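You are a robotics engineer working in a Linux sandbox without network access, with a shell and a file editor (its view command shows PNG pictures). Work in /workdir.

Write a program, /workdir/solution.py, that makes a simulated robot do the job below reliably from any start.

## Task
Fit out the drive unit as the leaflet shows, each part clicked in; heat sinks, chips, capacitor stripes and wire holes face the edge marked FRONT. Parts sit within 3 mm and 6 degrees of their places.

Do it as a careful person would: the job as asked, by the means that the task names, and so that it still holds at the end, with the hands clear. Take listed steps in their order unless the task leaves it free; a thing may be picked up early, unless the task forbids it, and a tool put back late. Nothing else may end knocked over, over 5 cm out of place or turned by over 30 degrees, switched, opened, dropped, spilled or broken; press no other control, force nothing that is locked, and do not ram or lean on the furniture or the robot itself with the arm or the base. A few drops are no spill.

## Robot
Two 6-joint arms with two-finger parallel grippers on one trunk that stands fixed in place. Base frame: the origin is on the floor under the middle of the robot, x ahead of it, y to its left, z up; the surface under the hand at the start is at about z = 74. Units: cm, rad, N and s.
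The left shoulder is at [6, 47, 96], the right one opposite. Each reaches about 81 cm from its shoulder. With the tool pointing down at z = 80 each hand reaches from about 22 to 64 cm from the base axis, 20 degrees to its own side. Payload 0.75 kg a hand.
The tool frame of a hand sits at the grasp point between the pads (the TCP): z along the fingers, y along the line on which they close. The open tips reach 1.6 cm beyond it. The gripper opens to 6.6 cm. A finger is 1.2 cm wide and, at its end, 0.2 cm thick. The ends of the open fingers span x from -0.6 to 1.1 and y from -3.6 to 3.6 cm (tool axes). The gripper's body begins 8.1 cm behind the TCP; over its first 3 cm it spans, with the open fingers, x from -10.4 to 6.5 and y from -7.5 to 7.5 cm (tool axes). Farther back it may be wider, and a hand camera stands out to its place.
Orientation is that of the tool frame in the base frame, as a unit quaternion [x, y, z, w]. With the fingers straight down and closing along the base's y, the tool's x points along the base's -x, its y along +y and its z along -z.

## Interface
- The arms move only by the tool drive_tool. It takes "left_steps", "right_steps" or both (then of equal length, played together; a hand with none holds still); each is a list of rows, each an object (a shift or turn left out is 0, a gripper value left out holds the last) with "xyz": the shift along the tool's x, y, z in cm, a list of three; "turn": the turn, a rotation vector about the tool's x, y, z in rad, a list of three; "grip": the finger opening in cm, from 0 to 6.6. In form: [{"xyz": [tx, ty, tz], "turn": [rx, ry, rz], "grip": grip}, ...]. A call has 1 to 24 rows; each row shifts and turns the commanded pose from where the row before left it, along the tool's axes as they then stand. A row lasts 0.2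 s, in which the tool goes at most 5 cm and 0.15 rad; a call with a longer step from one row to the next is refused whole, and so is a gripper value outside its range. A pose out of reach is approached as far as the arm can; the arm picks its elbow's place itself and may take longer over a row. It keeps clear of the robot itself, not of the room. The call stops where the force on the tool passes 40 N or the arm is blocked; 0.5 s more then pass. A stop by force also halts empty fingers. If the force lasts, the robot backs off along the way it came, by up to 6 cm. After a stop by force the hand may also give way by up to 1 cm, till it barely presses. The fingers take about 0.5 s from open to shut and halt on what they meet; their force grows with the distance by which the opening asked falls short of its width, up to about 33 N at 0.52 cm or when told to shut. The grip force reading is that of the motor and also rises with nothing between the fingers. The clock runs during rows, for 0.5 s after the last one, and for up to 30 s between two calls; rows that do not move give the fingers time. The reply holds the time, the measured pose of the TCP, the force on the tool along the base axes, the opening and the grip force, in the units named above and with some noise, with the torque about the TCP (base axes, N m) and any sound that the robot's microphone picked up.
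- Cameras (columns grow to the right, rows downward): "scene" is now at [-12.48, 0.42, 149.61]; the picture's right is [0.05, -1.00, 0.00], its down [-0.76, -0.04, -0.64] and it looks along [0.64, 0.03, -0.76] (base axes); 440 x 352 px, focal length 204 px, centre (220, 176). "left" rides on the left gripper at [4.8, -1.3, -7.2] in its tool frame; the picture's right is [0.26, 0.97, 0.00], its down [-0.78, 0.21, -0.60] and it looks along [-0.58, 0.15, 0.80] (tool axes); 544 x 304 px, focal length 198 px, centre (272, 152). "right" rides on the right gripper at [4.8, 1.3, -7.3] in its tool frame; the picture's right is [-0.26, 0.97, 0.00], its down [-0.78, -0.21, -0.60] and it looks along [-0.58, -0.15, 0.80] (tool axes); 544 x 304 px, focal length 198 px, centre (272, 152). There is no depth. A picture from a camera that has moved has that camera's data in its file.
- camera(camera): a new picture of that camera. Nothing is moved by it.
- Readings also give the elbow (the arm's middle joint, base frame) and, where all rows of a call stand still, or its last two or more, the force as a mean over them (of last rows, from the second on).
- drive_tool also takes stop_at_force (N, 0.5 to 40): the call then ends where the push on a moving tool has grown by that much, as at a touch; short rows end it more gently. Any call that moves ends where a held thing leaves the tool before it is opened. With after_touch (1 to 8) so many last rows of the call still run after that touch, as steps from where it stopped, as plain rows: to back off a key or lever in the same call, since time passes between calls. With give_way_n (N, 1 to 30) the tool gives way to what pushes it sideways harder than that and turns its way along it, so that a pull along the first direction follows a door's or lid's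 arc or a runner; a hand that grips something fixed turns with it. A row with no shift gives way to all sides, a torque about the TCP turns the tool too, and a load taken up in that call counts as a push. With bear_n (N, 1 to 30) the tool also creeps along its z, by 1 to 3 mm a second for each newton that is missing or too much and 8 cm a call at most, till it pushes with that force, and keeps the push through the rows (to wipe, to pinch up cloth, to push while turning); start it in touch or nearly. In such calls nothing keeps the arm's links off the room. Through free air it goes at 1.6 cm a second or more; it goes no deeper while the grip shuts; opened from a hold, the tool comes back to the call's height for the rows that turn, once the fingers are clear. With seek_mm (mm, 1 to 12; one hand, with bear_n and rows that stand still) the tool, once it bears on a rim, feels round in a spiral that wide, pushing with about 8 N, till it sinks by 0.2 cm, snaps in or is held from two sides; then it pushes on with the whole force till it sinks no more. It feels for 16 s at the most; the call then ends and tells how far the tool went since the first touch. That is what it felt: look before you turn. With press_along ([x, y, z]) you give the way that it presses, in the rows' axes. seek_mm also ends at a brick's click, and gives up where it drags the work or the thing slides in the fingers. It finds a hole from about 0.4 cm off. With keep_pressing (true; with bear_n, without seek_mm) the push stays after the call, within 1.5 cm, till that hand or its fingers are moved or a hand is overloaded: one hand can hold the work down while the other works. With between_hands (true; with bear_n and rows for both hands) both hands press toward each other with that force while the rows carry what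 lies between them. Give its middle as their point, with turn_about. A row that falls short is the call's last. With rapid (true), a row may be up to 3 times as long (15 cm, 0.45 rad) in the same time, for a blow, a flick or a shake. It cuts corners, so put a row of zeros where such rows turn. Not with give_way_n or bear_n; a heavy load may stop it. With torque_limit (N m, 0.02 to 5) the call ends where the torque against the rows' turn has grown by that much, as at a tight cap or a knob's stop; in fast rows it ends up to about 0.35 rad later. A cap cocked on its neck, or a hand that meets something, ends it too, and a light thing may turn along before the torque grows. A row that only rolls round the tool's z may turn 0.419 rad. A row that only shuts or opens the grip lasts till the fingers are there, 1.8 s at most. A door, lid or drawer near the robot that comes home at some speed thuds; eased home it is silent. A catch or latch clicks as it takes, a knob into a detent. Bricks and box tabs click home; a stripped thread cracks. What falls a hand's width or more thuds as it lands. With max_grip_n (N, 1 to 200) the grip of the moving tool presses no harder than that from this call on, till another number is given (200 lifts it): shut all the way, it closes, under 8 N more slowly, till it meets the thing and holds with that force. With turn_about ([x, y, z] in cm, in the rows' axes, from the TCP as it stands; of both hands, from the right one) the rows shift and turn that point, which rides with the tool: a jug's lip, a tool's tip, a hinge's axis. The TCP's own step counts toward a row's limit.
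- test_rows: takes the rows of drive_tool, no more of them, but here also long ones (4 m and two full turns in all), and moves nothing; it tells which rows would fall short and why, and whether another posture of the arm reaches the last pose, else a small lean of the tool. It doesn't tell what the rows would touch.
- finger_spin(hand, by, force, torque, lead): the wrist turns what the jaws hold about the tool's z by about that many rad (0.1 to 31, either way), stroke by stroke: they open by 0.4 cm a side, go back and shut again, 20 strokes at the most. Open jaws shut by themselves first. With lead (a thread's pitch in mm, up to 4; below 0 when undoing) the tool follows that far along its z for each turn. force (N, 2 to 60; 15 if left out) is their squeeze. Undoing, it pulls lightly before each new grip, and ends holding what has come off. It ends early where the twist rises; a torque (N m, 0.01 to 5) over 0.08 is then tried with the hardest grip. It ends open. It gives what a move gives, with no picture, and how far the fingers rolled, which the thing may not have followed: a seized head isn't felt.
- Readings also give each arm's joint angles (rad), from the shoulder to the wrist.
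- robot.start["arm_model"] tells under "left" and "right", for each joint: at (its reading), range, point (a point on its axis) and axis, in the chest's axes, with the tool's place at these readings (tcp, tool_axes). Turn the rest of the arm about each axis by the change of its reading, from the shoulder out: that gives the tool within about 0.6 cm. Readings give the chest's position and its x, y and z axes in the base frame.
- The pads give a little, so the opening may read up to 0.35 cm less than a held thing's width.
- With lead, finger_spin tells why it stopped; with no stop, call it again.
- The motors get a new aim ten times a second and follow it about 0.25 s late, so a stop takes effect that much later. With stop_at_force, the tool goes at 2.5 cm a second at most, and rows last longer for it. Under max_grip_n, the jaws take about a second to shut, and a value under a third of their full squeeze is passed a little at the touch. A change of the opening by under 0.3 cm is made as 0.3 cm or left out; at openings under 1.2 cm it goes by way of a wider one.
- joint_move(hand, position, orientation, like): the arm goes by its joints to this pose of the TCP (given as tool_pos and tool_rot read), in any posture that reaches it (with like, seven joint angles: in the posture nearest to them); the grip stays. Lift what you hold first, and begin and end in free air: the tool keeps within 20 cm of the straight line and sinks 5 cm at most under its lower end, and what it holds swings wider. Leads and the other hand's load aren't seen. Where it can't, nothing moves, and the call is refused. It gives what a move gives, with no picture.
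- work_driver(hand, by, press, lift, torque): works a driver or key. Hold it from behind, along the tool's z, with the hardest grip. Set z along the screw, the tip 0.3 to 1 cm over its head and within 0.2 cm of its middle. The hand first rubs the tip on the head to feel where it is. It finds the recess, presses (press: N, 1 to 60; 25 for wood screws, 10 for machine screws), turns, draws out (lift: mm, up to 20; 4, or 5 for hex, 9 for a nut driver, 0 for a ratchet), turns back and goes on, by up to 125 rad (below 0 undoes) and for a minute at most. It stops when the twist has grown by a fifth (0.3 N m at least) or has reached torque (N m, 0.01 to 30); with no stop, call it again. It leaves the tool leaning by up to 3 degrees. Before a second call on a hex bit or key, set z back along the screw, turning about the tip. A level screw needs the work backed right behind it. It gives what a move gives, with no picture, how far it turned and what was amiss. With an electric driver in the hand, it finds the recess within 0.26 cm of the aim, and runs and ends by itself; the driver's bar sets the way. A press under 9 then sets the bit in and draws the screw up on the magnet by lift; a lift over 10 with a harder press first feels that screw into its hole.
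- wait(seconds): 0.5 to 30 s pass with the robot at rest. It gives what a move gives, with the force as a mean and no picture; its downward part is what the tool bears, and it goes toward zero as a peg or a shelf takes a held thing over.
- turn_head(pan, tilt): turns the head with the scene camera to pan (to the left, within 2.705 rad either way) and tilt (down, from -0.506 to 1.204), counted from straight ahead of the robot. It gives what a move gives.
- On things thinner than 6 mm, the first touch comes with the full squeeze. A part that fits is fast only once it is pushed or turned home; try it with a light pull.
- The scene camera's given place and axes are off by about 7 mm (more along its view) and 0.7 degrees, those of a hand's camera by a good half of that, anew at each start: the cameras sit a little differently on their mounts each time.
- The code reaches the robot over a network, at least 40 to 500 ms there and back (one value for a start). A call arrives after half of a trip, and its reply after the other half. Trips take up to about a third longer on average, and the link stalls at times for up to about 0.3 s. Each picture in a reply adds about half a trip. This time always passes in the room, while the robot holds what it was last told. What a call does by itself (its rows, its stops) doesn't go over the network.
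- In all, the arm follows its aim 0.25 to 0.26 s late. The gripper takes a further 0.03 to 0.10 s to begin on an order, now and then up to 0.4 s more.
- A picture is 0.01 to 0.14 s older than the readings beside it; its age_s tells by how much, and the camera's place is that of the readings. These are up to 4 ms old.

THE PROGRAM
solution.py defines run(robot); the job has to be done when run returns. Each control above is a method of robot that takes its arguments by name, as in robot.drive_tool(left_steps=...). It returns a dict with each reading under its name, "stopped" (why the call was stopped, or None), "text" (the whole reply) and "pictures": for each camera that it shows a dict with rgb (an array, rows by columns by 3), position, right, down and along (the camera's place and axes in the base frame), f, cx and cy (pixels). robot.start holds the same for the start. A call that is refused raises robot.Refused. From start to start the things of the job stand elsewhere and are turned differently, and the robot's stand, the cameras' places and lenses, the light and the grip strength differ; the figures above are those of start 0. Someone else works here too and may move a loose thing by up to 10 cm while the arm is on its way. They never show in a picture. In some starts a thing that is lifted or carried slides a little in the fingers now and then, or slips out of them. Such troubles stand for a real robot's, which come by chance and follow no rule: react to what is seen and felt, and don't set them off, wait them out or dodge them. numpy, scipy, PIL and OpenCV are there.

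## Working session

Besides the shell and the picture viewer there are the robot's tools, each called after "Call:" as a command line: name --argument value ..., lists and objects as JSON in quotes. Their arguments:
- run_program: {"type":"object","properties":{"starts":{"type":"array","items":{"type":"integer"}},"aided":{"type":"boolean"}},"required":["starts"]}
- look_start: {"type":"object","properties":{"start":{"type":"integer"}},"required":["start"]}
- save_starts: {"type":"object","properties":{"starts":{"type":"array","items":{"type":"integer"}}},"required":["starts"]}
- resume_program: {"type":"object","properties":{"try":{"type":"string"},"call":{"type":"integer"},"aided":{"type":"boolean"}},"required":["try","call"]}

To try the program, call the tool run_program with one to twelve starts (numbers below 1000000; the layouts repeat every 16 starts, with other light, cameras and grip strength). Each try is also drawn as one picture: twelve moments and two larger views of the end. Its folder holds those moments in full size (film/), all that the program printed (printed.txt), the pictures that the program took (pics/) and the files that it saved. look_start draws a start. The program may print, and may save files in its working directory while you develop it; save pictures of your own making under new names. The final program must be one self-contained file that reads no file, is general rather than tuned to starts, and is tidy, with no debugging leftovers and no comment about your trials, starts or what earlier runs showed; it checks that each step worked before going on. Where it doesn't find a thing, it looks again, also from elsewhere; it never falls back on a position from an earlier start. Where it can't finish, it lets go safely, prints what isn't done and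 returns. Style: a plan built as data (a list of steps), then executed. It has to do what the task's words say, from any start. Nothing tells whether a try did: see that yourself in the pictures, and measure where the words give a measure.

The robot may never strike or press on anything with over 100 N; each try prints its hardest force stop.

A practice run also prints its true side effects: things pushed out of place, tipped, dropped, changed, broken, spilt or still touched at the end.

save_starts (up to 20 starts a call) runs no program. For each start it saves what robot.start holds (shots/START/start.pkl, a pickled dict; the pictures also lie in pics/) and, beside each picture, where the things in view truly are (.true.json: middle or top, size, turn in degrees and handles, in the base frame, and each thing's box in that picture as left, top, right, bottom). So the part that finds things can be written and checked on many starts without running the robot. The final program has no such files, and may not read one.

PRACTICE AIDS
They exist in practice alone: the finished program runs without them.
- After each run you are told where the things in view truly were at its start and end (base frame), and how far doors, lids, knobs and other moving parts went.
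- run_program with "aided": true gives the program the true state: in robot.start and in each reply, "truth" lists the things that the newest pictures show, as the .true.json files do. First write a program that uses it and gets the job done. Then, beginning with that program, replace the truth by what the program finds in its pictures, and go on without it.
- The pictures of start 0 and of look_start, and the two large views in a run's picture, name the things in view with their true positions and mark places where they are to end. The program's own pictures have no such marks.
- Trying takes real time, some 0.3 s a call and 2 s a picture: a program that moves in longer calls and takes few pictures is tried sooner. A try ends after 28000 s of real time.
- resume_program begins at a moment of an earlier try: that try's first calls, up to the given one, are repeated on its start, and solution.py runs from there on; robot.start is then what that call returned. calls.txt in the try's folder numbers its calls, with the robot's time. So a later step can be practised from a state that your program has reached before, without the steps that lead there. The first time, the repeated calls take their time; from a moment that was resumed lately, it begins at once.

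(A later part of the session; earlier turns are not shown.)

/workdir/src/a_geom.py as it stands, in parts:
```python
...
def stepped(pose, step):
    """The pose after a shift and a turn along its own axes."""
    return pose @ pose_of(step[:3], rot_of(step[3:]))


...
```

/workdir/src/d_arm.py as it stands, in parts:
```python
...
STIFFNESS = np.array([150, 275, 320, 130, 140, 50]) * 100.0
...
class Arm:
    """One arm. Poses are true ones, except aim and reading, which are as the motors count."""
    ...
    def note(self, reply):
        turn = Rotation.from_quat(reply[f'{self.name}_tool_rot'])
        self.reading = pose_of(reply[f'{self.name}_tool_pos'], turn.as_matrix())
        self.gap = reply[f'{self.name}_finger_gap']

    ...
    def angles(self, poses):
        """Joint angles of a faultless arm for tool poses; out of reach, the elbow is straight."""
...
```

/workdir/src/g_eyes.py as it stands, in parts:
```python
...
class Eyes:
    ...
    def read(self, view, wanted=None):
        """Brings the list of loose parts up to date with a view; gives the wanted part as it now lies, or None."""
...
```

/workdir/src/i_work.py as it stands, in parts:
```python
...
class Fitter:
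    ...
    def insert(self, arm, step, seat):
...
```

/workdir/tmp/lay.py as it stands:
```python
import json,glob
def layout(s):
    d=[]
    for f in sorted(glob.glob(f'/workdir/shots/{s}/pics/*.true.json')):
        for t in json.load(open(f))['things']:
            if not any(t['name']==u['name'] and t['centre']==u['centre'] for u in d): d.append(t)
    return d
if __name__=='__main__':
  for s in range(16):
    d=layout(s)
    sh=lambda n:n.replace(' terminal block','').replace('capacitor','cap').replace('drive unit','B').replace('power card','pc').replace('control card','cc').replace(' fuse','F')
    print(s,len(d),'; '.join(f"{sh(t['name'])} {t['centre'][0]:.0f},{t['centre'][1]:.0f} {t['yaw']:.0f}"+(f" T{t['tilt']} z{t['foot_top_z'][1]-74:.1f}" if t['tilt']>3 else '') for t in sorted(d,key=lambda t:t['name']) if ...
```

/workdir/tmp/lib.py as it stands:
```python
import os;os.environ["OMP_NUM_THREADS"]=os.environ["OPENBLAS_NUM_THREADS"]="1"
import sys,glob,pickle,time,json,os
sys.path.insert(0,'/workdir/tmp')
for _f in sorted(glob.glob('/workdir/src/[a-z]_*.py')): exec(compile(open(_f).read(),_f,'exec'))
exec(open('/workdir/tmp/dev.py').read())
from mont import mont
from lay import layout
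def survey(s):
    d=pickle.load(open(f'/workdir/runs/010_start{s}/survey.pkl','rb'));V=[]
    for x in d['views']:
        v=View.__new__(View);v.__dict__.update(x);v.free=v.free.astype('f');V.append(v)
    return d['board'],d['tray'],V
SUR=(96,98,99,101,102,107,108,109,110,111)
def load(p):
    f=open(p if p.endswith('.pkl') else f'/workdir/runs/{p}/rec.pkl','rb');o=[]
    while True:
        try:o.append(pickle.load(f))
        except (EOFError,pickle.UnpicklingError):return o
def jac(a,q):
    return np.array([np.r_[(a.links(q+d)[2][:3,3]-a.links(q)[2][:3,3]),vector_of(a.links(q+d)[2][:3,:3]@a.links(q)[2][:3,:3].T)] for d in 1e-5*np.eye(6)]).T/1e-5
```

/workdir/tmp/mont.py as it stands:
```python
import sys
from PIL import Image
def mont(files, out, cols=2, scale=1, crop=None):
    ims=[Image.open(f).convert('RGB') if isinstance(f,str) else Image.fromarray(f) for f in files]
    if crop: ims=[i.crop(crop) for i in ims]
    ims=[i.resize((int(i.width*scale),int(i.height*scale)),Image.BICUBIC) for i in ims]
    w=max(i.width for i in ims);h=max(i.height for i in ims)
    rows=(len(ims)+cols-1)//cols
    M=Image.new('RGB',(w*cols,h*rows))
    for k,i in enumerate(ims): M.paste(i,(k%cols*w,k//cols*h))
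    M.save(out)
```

View /workdir/tmp/m.png

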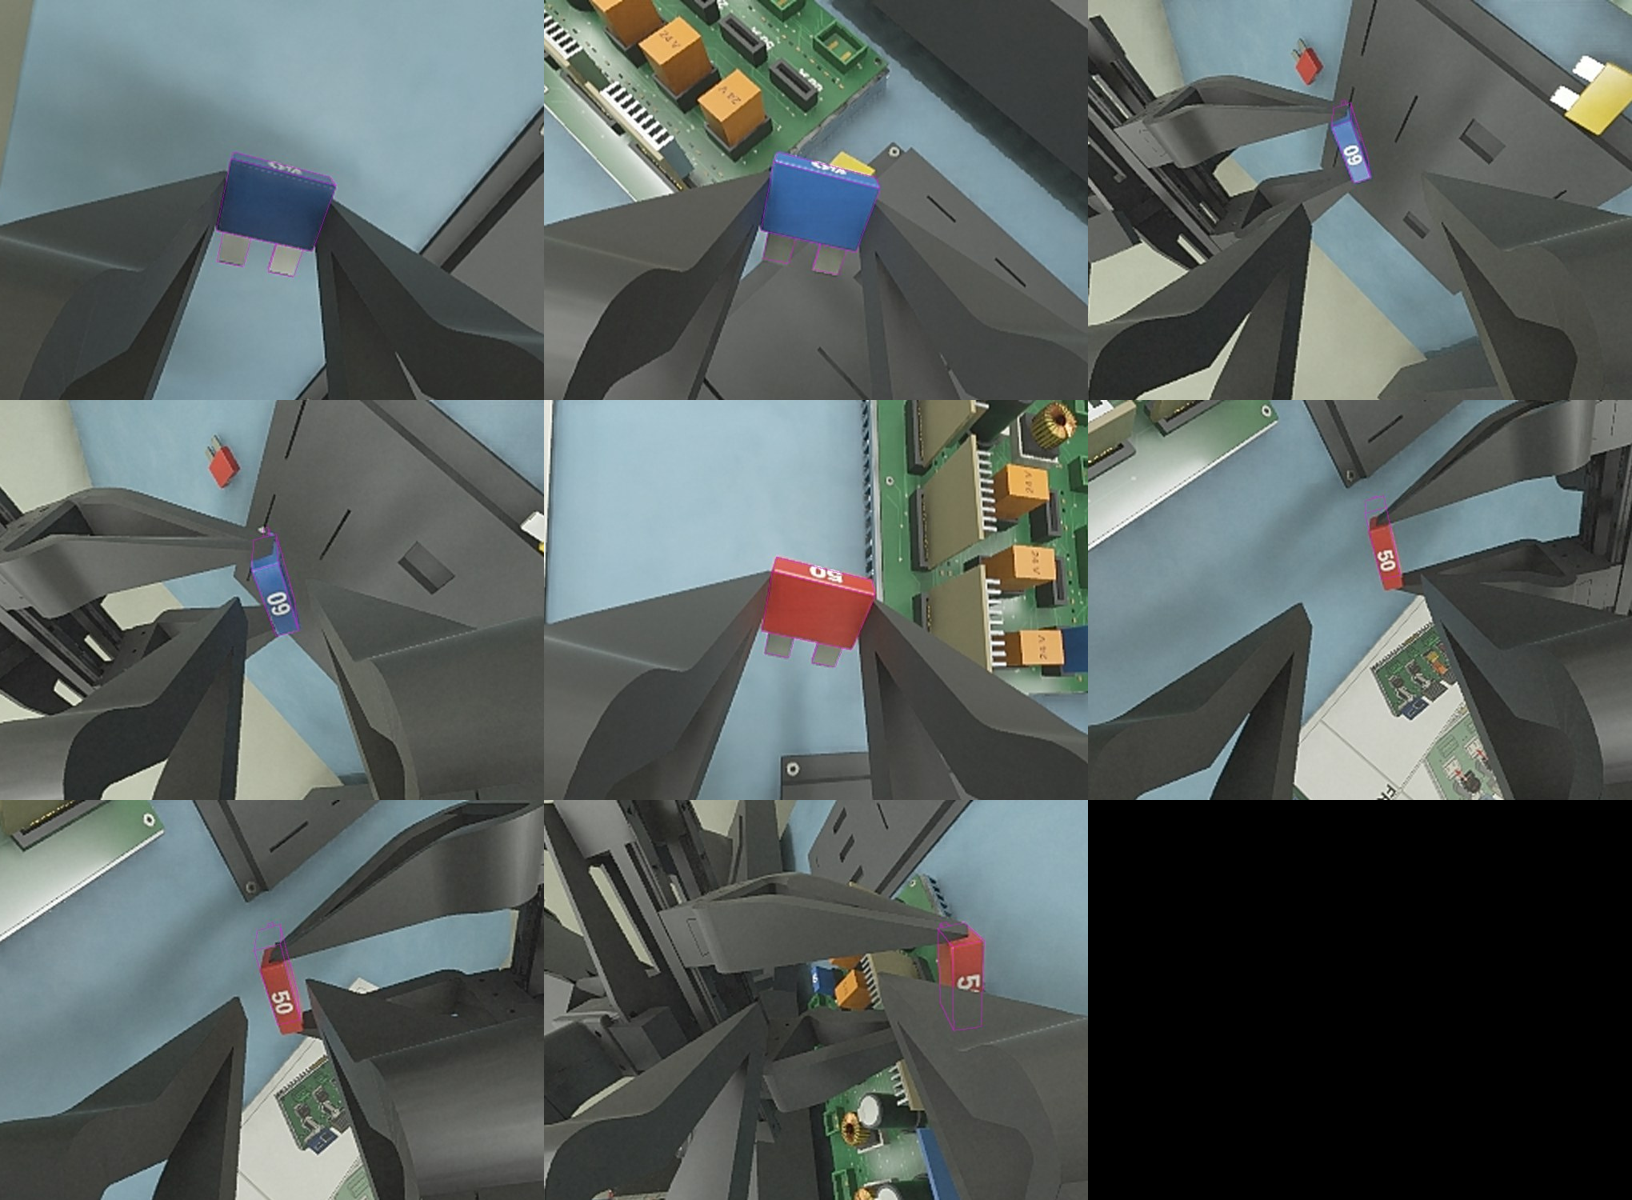

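```bash
cd /workdir && python3 - <<'E'
exec(open('tmp/lib.py').read())
R=load('014_start7')
for i in list(range(904,910))+list(range(941,953))+list(range(989,997)):
    n,k,r=R[i]
    if n=='camera':
        print(i,n,k,[(t['name'],t['centre'],t['yaw'],t['tilt']) for t in r.get('truth',[]) if 'red fuse' in t['name'] or ('blue fuse' in t['name'] and i<912)]);continue
    key=[x for x in k if 'steps' in x][0]
    print(i,key[:1],len(k[key]),k[key][0].get('grip'),r['time'],'L',np.array(r['left_tool_pos']),np.array(r['left_contact_force']),r['left_finger_gap'],'R',np.array(r['right_tool_pos']),np.array(r['right_contact_force']),r['right_finger_gap'])
print(R[948][2]['text'])
print(R[951][2]['text'][:600])
E
```

```text
904 camera {'camera': 'right'} [('blue fuse', [30.8, 14.4, 87.1], -61.0, 46), ('red fuse', [50.0, 25.3, 74.4], -114.0, 90)]
905 r 4 2.16 1769.9 L [32.11 14.31 88.87] [-2.2  1.9  0.5] 2.79 R [29.   14.92 87.93] [ -3.3 -14.2   1. ] 2.19
906 r 1 0.0 1771.3 L [32.13 14.32 88.87] [-1.2  2.4  1.9] 2.79 R [29.03 14.95 87.91] [-2.2 -5.8  0.6] 0.82
907 l 1 4.09 1772.7 L [32.09 14.35 88.91] [-2.1  1.1  2. ] 4.09 R [29.04 14.97 87.91] [-0.8 -3.9  0.9] 0.79
908 l 7 None 1775.0 L [35.8  16.53 92.21] [-8.3  4.3  0.1] 4.09 R [29.07 14.97 87.9 ] [-1.3 -3.9  1.8] 0.79
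909 l 11 None 1778.2 L [33.98 45.16 97.45] [7.2 0.5 1.7] 4.09 R [29.08 14.98 87.88] [-0.8 -3.2  1.3] 0.79
941 l 20 None 1839.5 L [46.53  7.47 87.33] [-7.7  5.7  1.6] 2.78 R [ 32.99 -46.6   96.57] [ 3.1 -0.2 -0.6] 1.68
942 camera {'camera': 'left'} [('red fuse', [45.5, 6.5, 84.8], -10.0, 44)]
943 r 14 3.86 1844.0 L [46.63  7.37 87.35] [-5.7  2.5  1.4] 2.78 R [44.6   0.83 89.61] [-7.7 -7.9  0.9] 3.88
944 camera {'camera': 'right'} [('red fuse', [45.6, 6.5, 84.8], -10.0, 44)]
945 r 6 2.16 1846.8 L [46.66  7.34 87.35] [-5.2  2.6  1.7] 2.78 R [44.84  3.56 87.8 ] [-8.4 -9.   0.5] 2.18
946 camera {'camera': 'right'} [('red fuse', [45.6, 6.4, 84.8], -10.0, 44)]
947 r 4 2.16 1849.3 L [46.67  7.32 87.34] [-3.5  2.9  0.4] 2.78 R [44.81  4.86 86.65] [-7.9 -9.6  1.8] 2.18
948 r 1 0.0 1855.2 L [46.65  7.29 87.28] [-2.6  1.2  1.4] 2.81 R [44.9   5.03 86.71] [-5.6 -5.4  1.5] 0.98
949 l 1 4.11 1856.6 L [46.94  7.44 87.23] [ 4.7 -0.8  0.2] 4.07 R [44.55  5.3  86.7 ] [-3.8 -2.9  1.9] 0.97
950 l 7 None 1858.9 L [45.58  9.2  88.77] [ 12.9 -27.1 -15.9] 4.01 R [43.22  7.1  88.3 ] [-4.6 13.6  7.1] 0.98
951 l 15 None 1860.4 L [44.97  9.72 89.15] [-6.8  4.5 -0.5] 4.08 R [42.61  7.8  88.66] [4.7 6.  1.3] 0.95
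952 l 15 None 1862.3 L [42.39 11.57 91.02] [-7.6  4.8  1.6] 4.1 R [40.72  9.8  90.53] [-0.9 -1.4  0.9] 0.0
989 r 1 None 1935.0 L [43.37 11.79 82.28] [-0.1 -0.7 -5.2] 2.79 R [ 30.06 -43.03  95.35] [ 2.7  0.  -1.8] 6.6
990 l 16 None 1939.4 L [43.19 -7.13 86.94] [-3.7  7.7  2.4] 2.79 R [ 30.05 -43.04  95.39] [ 1.9  0.9 -2.3] 6.6
991 camera {'camera': 'left'} [('red fuse', [43.8, -7.4, 85.6], -141.0, 66)]
992 r 20 3.86 1945.2 L [43.2  -7.24 86.94] [-2.7  6.2  1.6] 2.79 R [41.44 -9.85 89.52] [-8.1 -4.3  1.7] 3.9
993 camera {'camera': 'right'} [('red fuse', [43.8, -7.5, 85.7], -141.0, 66)]
994 r 8 None 1948.4 L [43.2  -7.27 86.93] [-3.3  5.1  1.7] 2.79 R [ 45.3  -14.73  86.85] [-9.5 -3.   1.9] 3.9
995 l 21 6.6 1953.5 L [34.1  44.84 97.22] [ 6.9 -0.7 -0.3] 6.59 R [ 45.39 -14.76  86.84] [-5.5 -1.6  1.6] 3.9
996 r 20 6.6 1958.5 L [33.99 44.85 97.2 ] [ 6.   1.1 -0.2] 6.59 R [ 30.46 -42.8   95.41] [6.9 0.9 0.8] 6.6
time: 1855.2
left_tool_pos: [46.65, 7.29, 87.28]
left_tool_rot: [-0.607, 0.683, -0.246, -0.323]
left_contact_force: [-2.6, 1.2, 1.4]
left_mean force: [-3.1, 2.12, 1.25]
left_moment: [-0.01, -0.08, 0.03]
left_finger_gap: 2.81
left_grip_force: 31.7
left_joint angles: [0.524, 0.703, 0.0, 1.368, 0.979, 1.009, 1.449]
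left_elbow: [26.68, 35.0, 115.01]
right_tool_pos: [44.9, 5.03, 86.71]
right_tool_rot: [0.097, 0.929, 0.356, 0.02]
right_contact_force: [-5.6, -5.4, 1.5]
right_mean force: [-5.69, -6.25, 1.25]
right_moment: [0.11, 0.2, -0.08]
right_finger_gap: 0.98
right_grip_force: 31.9
right_joint angles: [0.813, 0.798, 0.0, 1.152, 0.656, 0.663, 0.602]
right_elbow: [23.6, -28.39, 112.69]
right joints allow a turn about the tool's z of: [2.443, -3.665]
chest position: [-0.0, -0.02, 96.01]
chest axes: [[1.0, 0.0, 0.0], [0.0, 1.0, 0.0], [0.0, 0.0, 1.0]]
head pan, tilt: [0.052, 1.051]
time: 1860.4
left_tool_pos: [44.97, 9.72, 89.15]
left_tool_rot: [-0.594, 0.697, -0.22, -0.338]
left_contact_force: [-6.8, 4.5, -0.5]
left_moment: [0.07, 0.11, -0.4]
left_finger_gap: 4.08
left_grip_force: 0.1
left_joint angles: [0.492, 0.63, 0.0, 1.429, 0.942, 1.105, 1.443]
left_elbow: [25.81, 36.4, 116.7]
right_tool_pos: [42.61, 7.8, 88.66]
right_tool_rot: [0.084, 0.921, 0.381, 0.015]
right_contact_force: [4.7, 6.0, 1.3]
right_moment: [0.01, -0.07, 0.19]
right_finger_gap: 0.95
right_grip_force: 31.6
right_joint angles: [0.864, 0.787, 0.0, 1.129, 0.689, 0.651, 0.609]
right_elbow: [22.49, -27.61
```

```bash
cd /workdir && for s in 1 7; do echo == $s; grep -B1 -E "SLID|STEP" runs/014_start$s/log.txt | grep -E "STEP|hold" | cut -c1-150; done
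```

```text
== 1
20 37 STEP Step(part='power card', x=-10.0, y=7.2) cpu 2.48
78 113 STEP Step(part='power card', x=-3.4, y=7.2) cpu 14.63
194 266 STEP Step(part='power card', x=3.2, y=7.2) cpu 30.87
219 300 STEP Step(part='control card', x=10.1, y=7.2) cpu 32.63
230 318   hold 0.43 firm 0.65 413 [-0.02  0.09 -0.23  0.36 -0.89 -1.17] loose 0.74 628 [  1.26   0.05  -0.86   0.62 -14.17  -0.21]
233 326   hold 0.43 firm 0.74 967 [-0.08 -0.03  0.04 -0.    0.37  0.45] loose 0.92 1989 [-1.23  0.    0.75  0.05 14.61 -0.03]
257 364   hold 0.43 firm 0.45 215 [ 0.02 -0.01  0.   -0.05 -0.08  0.02] loose 0.52 395 [ 0.01 -0.07 -0.14 -0.01  0.43  1.23]
272 379   hold 0.43 firm 0.44 99 [ 0.1  -0.04 -0.   -0.99 -0.8  -0.74] loose 0.56 366 [ 0.47  0.2   0.45  0.67 -7.43 -1.55]
274 382 STEP Step(part='relay', x=-11.0, y=2.2) cpu 35.64
302 421 STEP Step(part='relay', x=-6.2, y=2.2) cpu 37.14
352 479 STEP Step(part='relay', x=-1.4, y=2.2) cpu 39.5
383 525 STEP Step(part='capacitor', x=4.5, y=2.4) cpu 40.92
413 565 STEP Step(part='capacitor', x=10.3, y=2.4) cpu 42.63
511 680   hold 2.47 firm 0.62 652 [-0.12 -0.1  -0.01  0.21 -0.55 -0.09] loose 0.83 1601 [ 0.37  0.46 -0.02  8.84 -8.4  -3.58]
517 689   hold 2.41 firm 0.62 698 [ 0.06 -0.01 -0.09  0.93 -0.28 -0.07] loose 0.81 1639 [ 0.36  0.17 -0.29  4.61 -4.88 -2.46]
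533 706   hold 2.36 firm 0.48 915 [-0.18 -0.35  0.01 -2.84  2.5   1.45] loose 0.86 2032 [-0.4  -0.59 -0.07 -5.87  5.13  2.89]
== 7
20 48 STEP Step(part='power card', x=-10.0, y=7.2) cpu 2.56
287 634 STEP Step(part='power card', x=-3.4, y=7.2) cpu 111.02
594 1218 STEP Step(part='power card', x=3.2, y=7.2) cpu 156.8
618 1258 STEP Step(part='control card', x=10.1, y=7.2) cpu 159.33
647 1306 STEP Step(part='relay', x=-11.0, y=2.2) cpu 161.46
678 1360 STEP Step(part='relay', x=-6.2, y=2.2) cpu 163.05
708 1414 STEP Step(part='relay', x=-1.4, y=2.2) cpu 165.07
768 1517 STEP Step(part='capacitor', x=4.5, y=2.4) cpu 169.59
793 1561 STEP Step(part='capacitor', x=10.3, y=2.4) cpu 171.56
819 1604 STEP Step(part='choke', x=4.5, y=-2.4) cpu 173.36
850 1654 STEP Step(part='choke', x=10.3, y=-2.4) cpu 175.02
876 1699 STEP Step(part='blue fuse', x=-11.0, y=-2.5) cpu 177.01
892 1738   hold 2.79 firm 0.54 786 [-0.02 -0.04 -0.01 -0.45  0.18 -0.01] loose 0.63 1206 [-0.04 -0.22 -0.   -5.73  0.72 -2.6 ]
930 1810 STEP Step(part='red fuse', x=-6.2, y=-2.5) cpu 184.25
942 1840   hold 2.78 firm 0.37 1254 [ 0.   -0.3   0.07 -1.69  0.05  0.04] loose 0.55 1659 [-0.01 -0.52 -0.01 -4.58  0.35 -0.17]
```

```bash
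cd /workdir && python3 - <<'E'
import sys;sys.path.insert(0,'tmp')
from mont import mont
d='runs/014_start7/dbg/'
mont([d+x for x in ('0889_hold.jpg','0892_hold.jpg','0940_hold.jpg','0942_hold.jpg','0910_hold.jpg','0914_hold.jpg')],'tmp/m.png',cols=3,scale=2,crop=(430,150,660,380))
E
```

```text
(no output)
```

View /workdir/tmp/m.png

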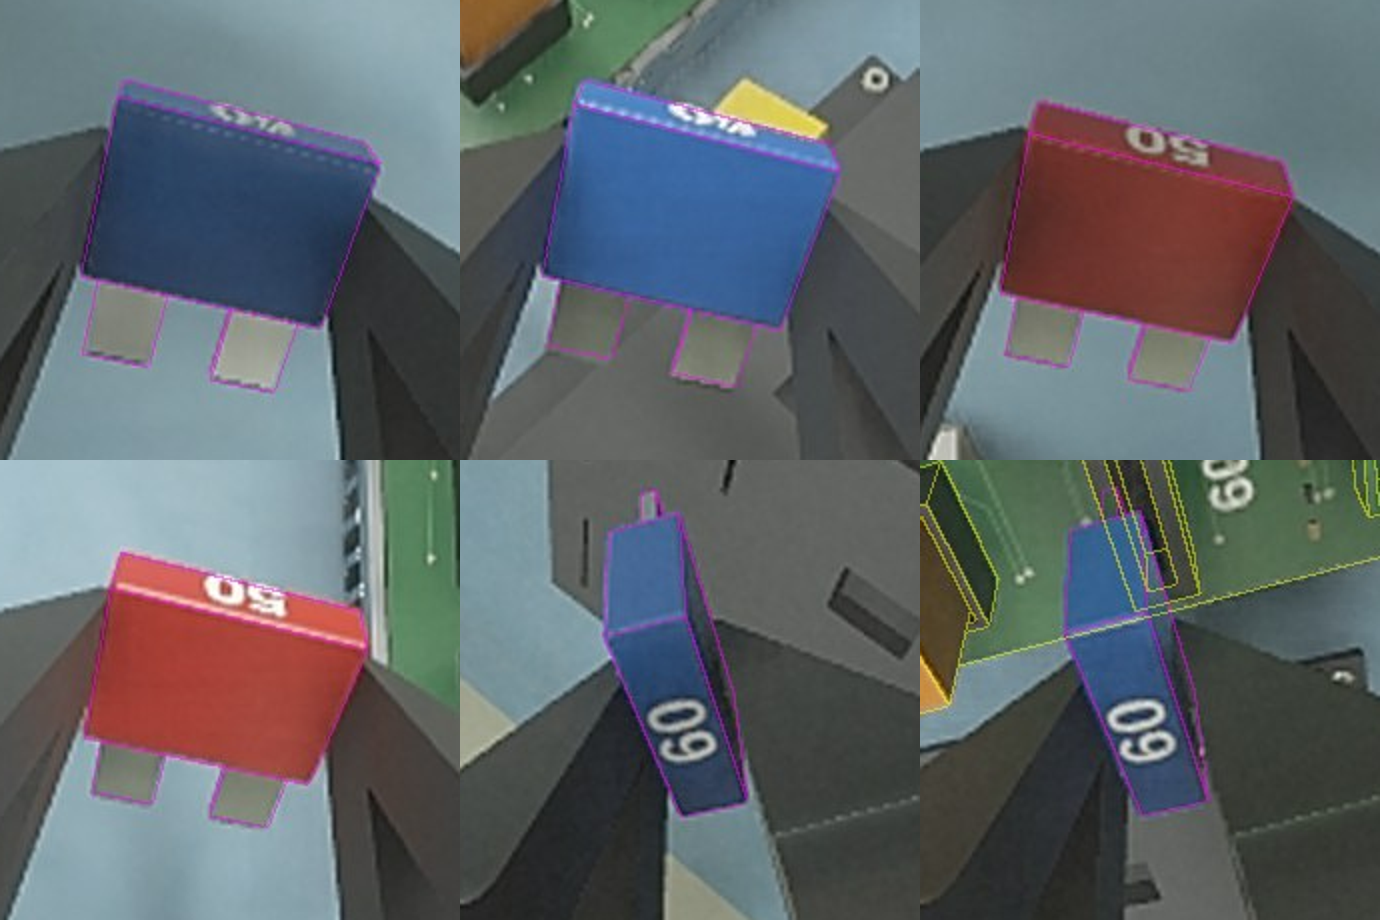

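```bash
cd /workdir && for s in 1 7; do echo == $s; grep -E " press |SEEN" runs/014_start$s/log.txt | grep -B2 SEEN | grep -v '^--' | sed -e 's/array//g' | cut -c1-150; done
```

```text
== 1
73 108   press [0.   0.01 0.18] load 10.39 [-2.7, 5.1, 12.6]
74 109   press [ 0.    0.03 -0.22] load 10.82 [1.5, 0.3, 13.8]
76 110   SEEN power card True [ 0.01 -0.04 -0.11  1.11  0.04  0.25] lean 1.99 [('true', ([-0.08, -0.76,  0.  ]), 0.0, 2)]
189 260   press [0.04 0.03 0.26] load 12.55 [-0.4, 1.9, 10.8]
190 261   press [ 0.04  0.08 -0.18] load 12.68 [-0.8, 3.8, 9.0]
192 262   SEEN power card True [-0.    0.03 -0.11  0.43  0.71  0.51] lean 1.12 [('true', ([-0.07, -0.71,  0.  ]), 1.0, 1)]
214 295   press [0.13 0.11 0.39] load 8.97 [-4.1, 6.7, 9.9]
215 296   press [0.13 0.11 0.04] load 9.81 [-3.3, 7.3, 9.8]
217 297   SEEN power card True [ 0.03  0.03 -0.02  0.16  0.77 -0.07] lean 6.4 [('true', ([ 0.05, -0.66,  0.1 ]), 0.0, 1)]
269 377   press [0.04 0.01 0.18] load 15.25 [-2.9, 1.9, 12.8]
270 378   press [ 0.04  0.02 -0.22] load 15.63 [3.4, -3.0, 14.2]
272 379   SEEN control card True [ 0.46  0.17  0.26  0.88 -7.39 -1.92] lean 21.88 [('true', ([-0.03, -0.32,  0.  ]), -1.0, 0)]
297 416   press [-0.    0.13  0.56] load 11.23 [-6.2, -8.1, 12.6]
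298 417   press [-0.    0.07  0.28] load 12.87 [2.2, 5.7, 10.0]
300 418   SEEN relay True [-0.03 -0.01  0.14 -1.92  0.44  0.33] lean 0.95 [('true', ([-0.01, -0.22,  0.  ]), 0.0, 0)]
329 456   press [-0.01  0.05  0.47] load 22.34 [4.8, -7.6, 12.6]
330 457   press [-0.03  0.06  0.46] load 26.13 [-4.3, 7.4, 10.6]
332 458   SEEN relay False [ 0.    0.02  0.65 -1.54  0.02  0.32] lean 0.82 [('true', ([-0.  , -0.17,  0.6 ]), 0.0, 0)]
347 474   press [ 0.03 -0.06  0.54] load 15.46 [0.6, -0.7, 15.1]
348 475   press [ 0.05 -0.05  0.11] load 15.64 [6.6, -9.3, 18.2]
350 476   SEEN relay True [ 0.01 -0.11  0.1  -3.48  0.09  0.31] lean 0.92 [('true', ([-0.  , -0.17,  0.  ]), 0.0, 1)]
378 519   press [ 0.   -0.03  0.51] load 12.53 [-3.4, 6.0, 13.0]
379 520   press [ 0.01 -0.01  0.09] load 12.77 [-4.2, 4.3, 11.6]
381 522   SEEN relay True [-0.02  0.05  0.15  2.38  0.88 -0.23] lean 13.73 [('true', ([ 0.  , -0.22,  0.1 ]), 0.0, 1)]
408 559   press [ 0.08 -0.03  0.04] load 6.28 [-2.2, -4.0, 7.6]
409 560   press [ 0.09 -0.01 -0.08] load 8.73 [0.2, -1.2, 9.8]
411 561   SEEN capacitor True [0.05 0.05 0.02 0.5  0.56 0.25] lean 15.43 [('true', ([ 0.02, -0.23,  0.1 ]), 0.0, 1)]
459 628   press [0.07 0.12 0.68] load 22.39 [7.5, 4.8, 21.0]
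460 629   press [0.09 0.13 0.67] load 25.38 [5.1, 3.0, 22.3]
462 630   SEEN capacitor False [ 0.06  0.18  0.54 -0.86  0.21  0.27] lean 27.1 [('true', ([ 0.03, -0.14,  0.7 ]), 1.0, 7)]
480 649   press [0.01 0.08 0.65] load 22.97 [3.2, 1.3, 23.2]
481 650   press [0.01 0.1  0.63] load 25.92 [13.2, 10.1, 26.1]
483 651   SEEN capacitor False [ 0.    0.13  0.56 -1.31  0.24  1.01] lean 28.49 [('true', ([-0.07, -0.23,  0.8 ]), 2.0, 7)]
504 672   press [0.07 0.26 0.47] load 22.54 [5.8, 8.0, 18.7]
505 673   press [0.08 0.24 0.46] load 25.55 [14.2, 14.5, 20.4]
507 674   SEEN capacitor False [ 0.07  0.22 -0.01  2.92 -1.76  0.23] lean 29.79 [('true', ([-0.07, -0.23,  0.1 ]), 1.0, 0)]
530 704   press [-0.47  0.64  0.29] load 22.76 [-16.2, -12.0, 12.7]
531 705   press [-0.5   0.59  0.28] load 25.98 [-18.6, -13.9, 17.9]
533 706   SEEN capacitor False [-0.03  0.14  0.69  4.39 -6.36  0.01] lean 21.62 [('true', ([-0.06, -0.03,  0.1 ]), 1.0, 0)]
== 7
282 626   press [-0.06 -0.02  0.29] load 11.46 [-0.4, -0.8, 13.0]
283 628   press [-0.07 -0.   -0.14] load 11.78 [2.0, -2.6, 17.5]
285 629   SEEN power card True [-0.02 -0.04 -0.12 -0.25  0.31 -0.12] lean 1.08 [('true', ([ 0.01, -0.62,  0.1 ]), 0.0, 1)]
553 1158   press [-0.1   0.02  0.62] load 22.68 [-4.3, 6.3, 5.0]
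554 1160   press [-0.08  0.    0.51] load 25.66 [-3.9, 5.2, 7.1]
556 1161   SEEN power card False [-0.   -0.    0.51  1.12  0.05  0.29] lean 1.05 [('true', ([ 0.01, -0.74,  0.6 ]), 0.0, 1)]
573 1187   press [-0.14  0.37  0.74] load 21.08 [3.3, -5.8, 10.8]
574 1188   press [-0.14  0.26  0.7 ] load 24.64 [-3.0, 2.4, 7.7]
576 1190   SEEN power card False [-0.43 -0.16  0.77 -0.32  2.48  0.35] lean 1.37 [('true', ([-0.39, -0.73,  0.9 ]), 0.0, 3)]
589 1210   press [-0.01 -0.05  0.37] load 9.85 [-4.3, 7.2, 11.7]
590 1211   press [-0.01 -0.06  0.  ] load 10.56 [2.5, -3.3, 10.8]
592 1213   SEEN power card True [-0.03  0.01 -0.05 -0.04  0.9  -0.05] lean 0.72 [('true', ([ 0.01, -0.64,  0.1 ]), 0.0, 1)]
613 1250   press [0.   0.01 0.31] load 9.13 [-7.2, 12.9, 9.8]
614 1251   press [ 0.01  0.01 -0.06] load 9.69 [-3.9, 8.4, 11.2]
616 1253   SEEN power card True [-0.03  0.11 -0.05  0.86  0.55  0.21] lean 14.73 [('true', ([ 0.01, -0.66,  0.1 ]), 0.0, 1)]
642 1298   press [-0.04 -0.16 -0.05] load 14.35 [-4.8, 4.8, 12.5]
643 1299   press [-0.07 -0.12 -0.41] load 14.96 [-3.3, 0.1, 10.3]
645 1301   SEEN control card True [ 0.1   0.07 -0.4   0.75  0.9  -0.07] lean 30.69 [('true', ([-0.08, -0.27,  0.1 ]), 1.0, 1)]
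673 1352   press [-0.05 -0.01  0.47] load 13.17 [-2.1, 2.1, 14.4]
674 1354   press [-0.09  0.02 -0.  ] load 12.9 [-2.1, 1.1, 13.1]
676 1355   SEEN relay True [-0.05  0.24 -0.03  4.92  0.81  0.52] lean 0.81 [('true', ([-0.07, -0.21,  0.  ]), 1.0, 1)]
703 1406   press [-0.04 -0.02  0.36] load 15.94 [-0.1, -1.3, 16.7]
704 1407   press [-0.04  0.01 -0.06] load 16.28 [-1.8, -1.5, 16.0]
706 1408   SEEN relay True [-0.05  0.19 -0.02  3.14  0.4   0.1 ] lean 0.57 [('true', ([-0.07, -0.19,  0.  ]), 0.0, 0)]
745 1483   press [-0.23 -0.41  1.32] load 23.42 [-0.9, 0.6, 13.0]
746 1484   press [-0.21 -0.41  1.32] load 28.16 [-1.9, -3.2, 12.8]
748 1485   SEEN relay False [ 0.49 -0.3   1.36 -0.97 -0.93 -0.38] lean 1.3 [('true', ([ 0.43, -0.38,  1.4 ]), 0.0, 1)]
763 1509   press [ 0.   -0.04  0.4 ] load 15.98 [-1.7, -2.5, 14.6]
764 1510   press [-0.   -0.05 -0.04] load 16.08 [2.0, 4.5, 14.4]
766 1512   SEEN relay True [ 0.03  0.18 -0.1   1.72  0.17 -0.14] lean 0.45 [('true', ([-0.06, -0.17,  0.  ]), 0.0, 1)]
788 1553   press [ 0.06 -0.01  0.09] load 14.46 [-2.3, -5.3, 17.4]
789 1554   press [ 0.06 -0.04 -0.03] load 18.72 [-0.1, -2.5, 26.7]
791 1556   SEEN capacitor True [ 0.01  0.13 -0.05  0.78 -1.04 -0.19] lean 0.81 [('true', ([-0.06, -0.28,  0.1 ]), -1.0, 0)]
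814 1596   press [ 0.06  0.   -0.  ] load 16.98 [-1.1, 0.8, 18.8]
815 1598   press [ 0.06 -0.05 -0.11] load 22.45 [1.1, 0.8, 22.3]
817 1599   SEEN capacitor True [ 0.14 -0.03  0.03 -0.68 -1.72 -0.08] lean 0.55 [('true', ([-0.06, -0.28,  0.1 ]), 0.0, 0)]
845 1646   press [ 0.08 -0.04  0.07] load 13.18 [-0.1, -1.8, 17.8]
846 1647   press [ 0.06 -0.05 -0.03] load 18.29 [0.9, -0.5, 19.2]
848 1649   SEEN choke True [ 0.04 -0.    0.11 -0.25 -0.12  0.79] lean 0.07 [('true', ([-0.05, -0.28,  0.1 ]), 1.0, 0)]
871 1691   press [ 0.04 -0.    0.14] load 9.63 [-2.6, -4.4, 15.3]
872 1692   press [ 0.01 -0.02  0.05] load 16.58 [-0.5, 0.3, 22.0]
874 1694   SEEN choke True [ 0.02 -0.01  0.06 -0.26 -1.15  0.28] lean 7.62 [('true', ([-0.05, -0.28,  0.1 ]), 0.0, 0)]
925 1802   press [0.02 0.12 0.13] load 20.73 [2.9, 8.4, 17.3]
926 1804   press [ 0.04  0.09 -0.26] load 21.25 [2.7, 7.6, 16.4]
928 1805   SEEN blue fuse True [-0.18 -0.01 -0.2  -0.25  1.4   0.36] lean 9.04 [('true', ([-0.05, -0.21,  0.05]), 0.0, 0)]
```

```bash
cd /workdir && python3 - <<'E'
exec(open('tmp/lib.py').read())
import re
def show(run,a,b):
    R=load(run);arms={n:Arm(n,R[0][2]) for n in('left','right')}
    L={int(l.split()[0]):l for l in open(f'runs/{run}/log.txt') if ' press ' in l}
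    for i,(n,k,r) in enumerate(R[:b+1]):
        if n!='drive_tool':continue
        nm=[x for x in k if 'steps' in x][0][:-6];A=arms[nm]
        for row in k[nm+'_steps']:A.aim=stepped(A.aim,np.r_[row['xyz'],row['turn']])
        for x in arms.values():
            x.note(r)
            if r['stopped']:x.aim=x.reading
        if i>=a:
            d=A.angles(A.aim)-A.angles(A.reading)
            J=jac(A,A.joints);F=np.r_[r[nm+'_contact_force'],100*np.array(r[nm+'_moment'])]
            print(i,'d',(1000*d).round().astype(int),'Kd',(d*STIFFNESS/100).round(1),'JF',(-J.T@F/100).round(1),F[:3],L.get(i,'')[15:48])
show('014_start7',543,555);print();show('014_start1',318,331);print();show('014_start7',735,746)
E
```

```text
543 d [ -5 -10 -28  -6   8  -5] Kd [-0.7 -2.8 -9.  -0.8  1.1 -0.3] JF [-0.4 -0.6  0.9 -0.1  1.1  0. ] [ 3.9 -4.9 -2.2] 
544 d [  0 -17 -28  -6   9  -5] Kd [-0.  -4.7 -9.  -0.8  1.2 -0.3] JF [ 0.2 -2.2 -1.   0.1  0.2  0. ] [-0.2 -0.5 -4.3] 
545 d [ -3 -20 -28  -8   3  -4] Kd [-0.5 -5.4 -8.9 -1.1  0.4 -0.2] JF [ 0.  -2.1 -0.9 -0.1  0.2 -0.1] [ 0.7 -1.  -4. ] 
546 d [ -3 -14 -30  -9   5  -5] Kd [-0.4 -3.7 -9.6 -1.2  0.7 -0.3] JF [ 0.1 -1.7 -0.6 -0.   0.2 -0. ] [ 0.9 -1.7 -3.1] s [ 0.1  -0.25  1.48] load 4.03 [
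547 d [ -3  -9 -22  -7   4  -6] Kd [-0.4 -2.4 -7.1 -0.9  0.6 -0.3] JF [-0.3 -2.1 -1.6 -0.2 -0.5 -0. ] [-1.1  2.9 -3.3] s [ 0.02 -0.23  1.51] load 6.95 [
548 d [ -2  -1 -18  -7   6  -5] Kd [-0.3 -0.2 -5.7 -0.9  0.8 -0.3] JF [0.1 0.2 0.8 0.1 0.7 0. ] [ 1.3 -2.6 -0.4] s [ 0.03 -0.29  1.53] load 11.05 
549 d [ -2  10 -23  -9  11  -4] Kd [-0.2  2.6 -7.5 -1.2  1.5 -0.2] JF [-1.   0.8  1.4 -0.3  1.  -0. ] [ 4.  -3.1  0.2] s [-0.05 -0.17  1.38] load 13.69 
550 d [ -2  16 -26  -8  11  -5] Kd [-0.3  4.4 -8.4 -1.   1.5 -0.3] JF [-0.1  1.2  1.8 -0.   1.  -0. ] [ 3.2 -4.9  1.2] s [-0.12 -0.06  1.15] load 15.6 [
551 d [ -1  24 -26 -11   9  -4] Kd [-0.2  6.5 -8.2 -1.4  1.3 -0.2] JF [ 0.2  1.3  0.6  0.1 -0.2  0. ] [-0.4 -0.2  2.7] s [-0.09 -0.09  1.12] load 19.21 
552 d [ -3  28 -24 -10  13  -5] Kd [-0.4  7.8 -7.6 -1.3  1.8 -0.2] JF [-0.1  2.2  1.6 -0.1  0.4 -0. ] [ 1.2 -1.5  3.6] s [-0.09  0.03  0.86] load 20.85 
553 d [ -2  33 -26 -10  13  -5] Kd [-0.4  9.1 -8.3 -1.3  1.8 -0.2] JF [ 0.2  1.8 -0.6  0.1 -1.5  0. ] [-4.3  6.3  5. ] s [-0.1   0.02  0.62] load 22.68 
554 d [ -2  36 -18 -11   6  -4] Kd [-0.3  9.9 -5.7 -1.5  0.9 -0.2] JF [ 0.3  3.4  0.5  0.  -1.  -0. ] [-3.9  5.2  7.1] s [-0.08  0.    0.51] load 25.66 
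555 d [ -2  -3 -35  -7   5  -3] Kd [ -0.3  -0.8 -11.   -0.9   0.7  -0.1] JF [-0.1 -3.  -2.3 -0.1 -0.8 -0. ] [-1.7  3.1 -4.4] 

318 d [  0 -29   7  -5  -5  -6] Kd [-0.  -8.1  2.1 -0.6 -0.7 -0.3] JF [-0.1 -1.5 -0.8  0.  -0.  -0. ] [-0.1  0.5 -2.7] 
319 d [  3 -38  10  -4  -6  -3] Kd [  0.5 -10.3   3.2  -0.5  -0.8  -0.1] JF [ 0.2 -0.7  0.8  0.1  1.1 -0. ] [ 2.6 -4.6 -2.7] 
320 d [  4 -38  12  -5 -12   0] Kd [  0.5 -10.5   3.9  -0.7  -1.7  -0. ] JF [-0.1 -0.8  1.   0.   1.3  0. ] [ 4.2 -6.4 -3. ] 
321 d [  0 -32   9  -7 -13   1] Kd [ 0.  -8.7  2.7 -0.9 -1.8  0. ] JF [-0.  -2.1 -1.8  0.1 -0.6 -0. ] [-1.7  2.9 -3. ]  [ 0.11 -0.12  1.76] load 3.84 [-
322 d [  1 -24  10  -6  -3   1] Kd [ 0.1 -6.6  3.2 -0.8 -0.4  0.1] JF [-0.3  0.4  1.6 -0.1  1.4 -0. ] [ 3.8 -5.1 -1.2]  [ 0.1  -0.21  1.78] load 6.58 [3
323 d [  1 -17   9  -5  -3   1] Kd [ 0.1 -4.8  2.9 -0.6 -0.4  0. ] JF [-0.3  1.1  2.3 -0.1  1.7  0. ] [ 5.1 -7.  -0.1]  [-0.01 -0.08  1.58] load 8.73 [5
324 d [ 1 -9  7 -7 -2  3] Kd [ 0.2 -2.6  2.1 -1.  -0.3  0.1] JF [-0.3  0.5  0.8 -0.   0.4  0. ] [ 2.  -2.3  0.6]  [ 0.   -0.08  1.48] load 11.71 [
325 d [ 1 -1 10 -7 -3  3] Kd [ 0.2 -0.2  3.3 -1.  -0.4  0.1] JF [-0.3  0.7  0.5 -0.1  0.1 -0. ] [ 1.1 -0.7  1.3]  [ 0.   -0.08  1.52] load 15.91 [
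326 d [ 1 -1 13 -7 -9  2] Kd [ 0.2 -0.3  4.1 -0.9 -1.2  0.1] JF [ 0.3 -0.9 -2.2  0.1 -1.7 -0. ] [-5.2  7.3  0.6]  [-0.18  0.22  1.  ] load 15.33 [
327 d [  1   1  13  -7 -16   2] Kd [ 0.2  0.4  4.1 -0.9 -2.2  0.1] JF [ 0.3 -0.5 -2.5  0.1 -2.3  0. ] [-6.1  8.7  2.2]  [-0.16  0.17  0.77] load 17.22 [
328 d [ 0  8 11 -7 -3  2] Kd [ 0.1  2.3  3.4 -1.  -0.4  0.1] JF [ 0.2  4.3  2.6 -0.   0.4  0. ] [ 0.8 -2.1  7. ]  [-0.02  0.06  0.58] load 19.44 [
329 d [ 1 16  9 -8  1  2] Kd [ 0.1  4.5  3.  -1.   0.1  0.1] JF [-0.   8.3  6.  -0.   1.6  0. ] [ 4.8 -7.6 12.6]  [-0.01  0.05  0.47] load 22.34 [
330 d [ 0 20 20 -7 -7  1] Kd [ 0.   5.6  6.4 -0.9 -0.9  0.1] JF [-0.2  5.1  1.  -0.  -1.4 -0. ] [-4.3  7.4 10.6]  [-0.03  0.06  0.46] load 26.13 [
331 d [  2 -23  10  -7 -16   2] Kd [ 0.2 -6.3  3.3 -0.9 -2.2  0.1] JF [ 0.  -2.7 -3.2 -0.  -1.7 -0. ] [-5.   7.9 -2.6] 

735 d [ 2  6 -5  2 -5 -8] Kd [ 0.3  1.5 -1.6  0.3 -0.8 -0.4] JF [-0.4 -0.4 -2.9 -0.1 -2.1  0.1] [-5.6 -8.3  2.2] 
736 d [ -3 -31  -1   4  -1  -7] Kd [-0.5 -8.5 -0.4  0.6 -0.2 -0.4] JF [-0.  -1.2  0.6 -0.   1.  -0. ] [ 2.4  4.2 -4. ] 
737 d [  0 -30  -4   1   8   2] Kd [ 0.1 -8.3 -1.2  0.2  1.2  0.1] JF [-0.2 -1.3  0.8 -0.   1.3  0. ] [ 2.5  5.  -4.4] 
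738 d [  2 -27  -4   3  11  -3] Kd [ 0.4 -7.4 -1.4  0.4  1.5 -0.2] JF [-0.3 -0.5  1.9 -0.   1.7  0.1] [ 3.8  7.4 -3.5] 
739 d [ -2 -19 -13   2  13  -3] Kd [-0.3 -5.1 -4.   0.2  1.9 -0.1] JF [-0.3 -0.4  1.7 -0.   1.5 -0. ] [ 3.3  6.9 -2.8] s [0.02 0.1  2.02] load 3.81 [3.3
740 d [ -1 -13  -7   1   9  -8] Kd [-0.2 -3.5 -2.3  0.2  1.2 -0.4] JF [-0.2 -0.1  1.1 -0.1  0.9 -0. ] [ 1.7  3.8 -1.5] s [-0.05 -0.05  2.04] load 7.27 [
741 d [-1 -4 -3  3  3 -9] Kd [-0.2 -1.1 -1.1  0.3  0.4 -0.4] JF [-0.2 -0.6 -0.6 -0.1 -0.1 -0. ] [-1.  -0.9 -1.3] s [-0.1  -0.19  2.03] load 11.87 
742 d [-1  4 -1  3  5 -7] Kd [-0.2  1.1 -0.2  0.3  0.7 -0.3] JF [0.4 0.6 0.9 0.1 0.5 0. ] [1.6 1.3 0.4] s [-0.08 -0.21  1.95] load 15.79 
743 d [-1  8  0  0  3 -6] Kd [-0.2  2.2 -0.1  0.   0.4 -0.3] JF [-0.1 -0.2 -1.2 -0.  -0.7  0. ] [-2.5 -4.   0.5] s [-0.24 -0.36  1.64] load 17.25 
744 d [-1 11 -1  2 -4 -7] Kd [-0.2  2.9 -0.5  0.2 -0.6 -0.3] JF [-0.2  0.4 -0.7 -0.1 -0.8 -0. ] [-1.9 -2.3  2. ] s [-0.27 -0.47  1.32] load 18.66 
745 d [ 0 20 -1  0 -5 -7] Kd [-0.1  5.4 -0.2 -0.1 -0.8 -0.3] JF [-0.5  6.2  3.1 -0.1 -0.4 -0.1] [-0.9  0.6 13. ] s [-0.23 -0.41  1.32] load 23.42 
746 d [-1 29  4  1 -1 -8] Kd [-0.1  8.   1.4  0.2 -0.1 -0.4] JF [-0.   6.   2.2  0.2 -0.7  0. ] [-1.9 -3.2 12.8] s [-0.21 -0.41  1.32] load 28.16 
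```

```bash
cd /workdir && awk '$1>=430 && $1<=509' runs/014_start1/log.txt | grep -vE "blob|settle" | awk '!/press /||$1>490' | cut -c1-180; python3 - <<'E'
import sys;sys.path.insert(0,'tmp')
from mont import mont
import glob
d='runs/014_start1/dbg/'
f=[x for x in sorted(glob.glob(d+'*hold*')) if 444<=int(x[-13:-9])<=507]
print(f)
mont([f[i] for i in (0,2,3,6,8,9)],'tmp/m.png',cols=3,scale=1.8,crop=(420,120,700,400))
E
```

```text
430 591  plan 0 1.46 pick 0.27 skew 0.0 right close[ 0.9 -0.5  0. ] along[ 0.25  0.43 -0.87] tip[0.1 0.2 2.2]
433 599   wanted ('capacitor', 0.96, np.float32(2.6), array([ 0.07,  0.02,  0.24,  0.31, -0.41,  0.03]), 1)
442 609   shut 2.34 2.49 [ 0.09 -0.01  0.02 -0.24 -0.38 -0.6 ]
444 611   hold 2.34 firm 0.87 2309 [ 0.09  0.16 -0.13  1.77 -1.24  0.49] loose 0.88 2379 [ 0.24  0.34 -0.16  4.26 -3.41  0.44]
444 611  move 0 0.79 0
446 614   hold 2.34 firm 0.88 2289 [ 0.01  0.01 -0.06  0.21 -0.17  0.01] loose 0.88 2392 [ 0.18  0.35 -0.08  5.15 -2.7  -0.22]
446 614   board 0.83 7.5 [-0.06  0.08  0.11  0.12  0.7  -0.24]
448 617   hold 2.34 firm 0.89 2457 [ 0.01  0.03 -0.02  0.31 -0.23  0.04] loose 0.89 2600 [ 0.3   0.26  0.01  3.79 -4.42  0.41]
448 617   board 0.78 8.97 [-0.11 -0.01  0.13 -0.14  0.83 -0.01]
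449 618   over [ 0.02  0.01  1.14 -0.14 -0.13 -0.07]
461 630   pressed False [ 0.08  0.19  0.61  0.12 -0.29  0.16] 2.34
462 630   hold 2.34 firm 0.91 2735 [-0.01  0.01 -0.08 -0.96  0.45  0.14] loose 0.91 2716 [-0.04 -0.03 -0.08 -1.68  0.9   0.31]
462 630   board 0.79 5.26 [-0.07  0.02  0.08 -0.11  0.61 -0.  ]
462 630   SEEN capacitor False [ 0.06  0.18  0.54 -0.86  0.21  0.27] lean 27.1 [('true', array([ 0.03, -0.14,  0.7 ]), 1.0, 7)]
463 633 SETBACK the capacitor did not click in
463 633  move 0 0.69 0
465 634   hold 2.34 firm 0.87 2445 [-0.   -0.   -0.   -0.02 -0.01  0.03] loose 0.87 2352 [-0.1  -0.37  0.12 -5.36  1.64  1.27]
465 634   board 0.81 2.37 [-0.04 -0.02  0.04 -0.05  0.38  0.  ]
468 636   hold 2.34 firm 0.91 2537 [ 0.    0.    0.    0.02 -0.02  0.07] loose 0.91 2558 [ 0.06 -0.05  0.03 -0.67 -0.81  0.85]
468 636   board 0.75 3.02 [-0.06 -0.01  0.08 -0.08  0.44 -0.09]
469 638   over [ 0.05  0.02  1.32 -0.05  0.01 -0.08]
482 651   pressed False [ 0.06  0.21  0.55  0.21 -0.53  0.79] 2.34
483 651   hold 2.34 firm 0.9 2656 [-0.04 -0.06 -0.01 -1.52  0.71  0.26] loose 0.9 2617 [-0.1  -0.11 -0.01 -2.24  1.61  0.25]
483 651   board 0.77 1.68 [-0.02  0.    0.04 -0.08  0.32 -0.03]
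483 651   SEEN capacitor False [ 0.    0.13  0.56 -1.31  0.24  1.01] lean 28.49 [('true', array([-0.07, -0.23,  0.8 ]), 2.0, 7)]
484 653 SETBACK the capacitor did not click in
484 653  move 0 0.79 0
486 654   hold 2.34 firm 0.86 2350 [-0.01 -0.01 -0.   -0.13  0.06  0.03] loose 0.86 2352 [-0.13 -0.45  0.18 -6.21  1.99  1.12]
486 654   board 0.81 1.17 [-0.05 -0.    0.01  0.07  0.25  0.  ]
489 658   hold 2.34 firm 0.89 2477 [-0.   -0.01  0.   -0.06  0.03  0.01] loose 0.88 2418 [-0.03 -0.25  0.1  -3.38  0.51  0.85]
489 658   board 0.75 2.7 [-0.06 -0.03  0.08 -0.11  0.42  0.03]
492 661   over [ 0.1   0.    1.53 -0.07  0.08  0.17]
493 662   press [0.07 0.07 1.5 ] load 1.88 [0.9, -0.3, 2.2]
494 663   press [-0.19 -0.18  0.97] load 0.3 [-1.8, -1.3, 1.7]
495 664   press [-0.15 -0.1   0.63] load 0.01 [-10.0, -10.7, 4.5]
496 665   press [0.17 0.2  0.59] load 1.81 [-1.2, -1.7, 2.8]
497 666   press [0.08 0.26 0.53] load 3.43 [-5.3, -2.5, 2.6]
498 667   press [0.04 0.25 0.54] load 5.54 [7.6, 7.7, 6.0]
499 668   press [0.04 0.28 0.52] load 7.46 [-2.2, 0.4, 5.0]
500 668   press [0.06 0.28 0.51] load 10.5 [-5.1, -2.0, 7.3]
501 669   press [0.07 0.29 0.48] load 13.38 [1.9, 4.7, 10.1]
502 670   press [0.07 0.28 0.48] load 16.46 [7.1, 7.8, 14.8]
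503 671   press [0.06 0.27 0.48] load 19.53 [6.9, 7.4, 16.2]
504 672   press [0.07 0.26 0.47] load 22.54 [5.8, 8.0, 18.7]
505 673   press [0.08 0.24 0.46] load 25.55 [14.2, 14.5, 20.4]
506 674    << ['heard: snap']
506 674   pressed False [-0.02  0.14 -0.21 -0.08  0.08  0.  ] 2.36
507 674   hold 2.36 firm 0.86 2604 [ 0.07  0.09  0.18  2.92 -1.98  0.21] loose 0.91 2841 [ 0.27  0.13  0.2   3.58 -4.9   0.23]
507 674   board 0.65 1.88 [-0.07 -0.01  0.03 -0.18  0.24  0.  ]
507 674   SEEN capacitor False [ 0.07  0.22 -0.01  2.92 -1.76  0.23] lean 29.79 [('true', array([-0.07, -0.23,  0.1 ]), 1.0, 0)]
508 677    << ['stopped in row 7 (right hand): the arm was blocked; the commanded pose is now the measured one']
508 677 SETBACK stopped in row 7 (right hand): the arm was blocked; the commanded pose is now the measured one
509 679    << ['stopped in row 6 (right hand): the force on the tool passed its limit at 40 N (the readings are from after the stop); the commanded pose is now the measured one']
509 679  move 0 0.76 0
['runs/014_start1/dbg/0444_hold.jpg', 'runs/014_start1/dbg/0446_hold.jpg', 'runs/014_start1/dbg/0448_hold.jpg', 'runs/014_start1/dbg/0462_hold.jpg', 'runs/014_start1/dbg/0465_hold.jpg', 'runs/014_start1/dbg/0468_hold.jpg', 'runs/014_start1/dbg/0483_hold.jpg', 'runs/014_start1/dbg/0486_hold.jpg', 'runs/014_start1/dbg/0489_hold.jpg', 'runs/014_start1/dbg/0507_hold.jpg']
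```

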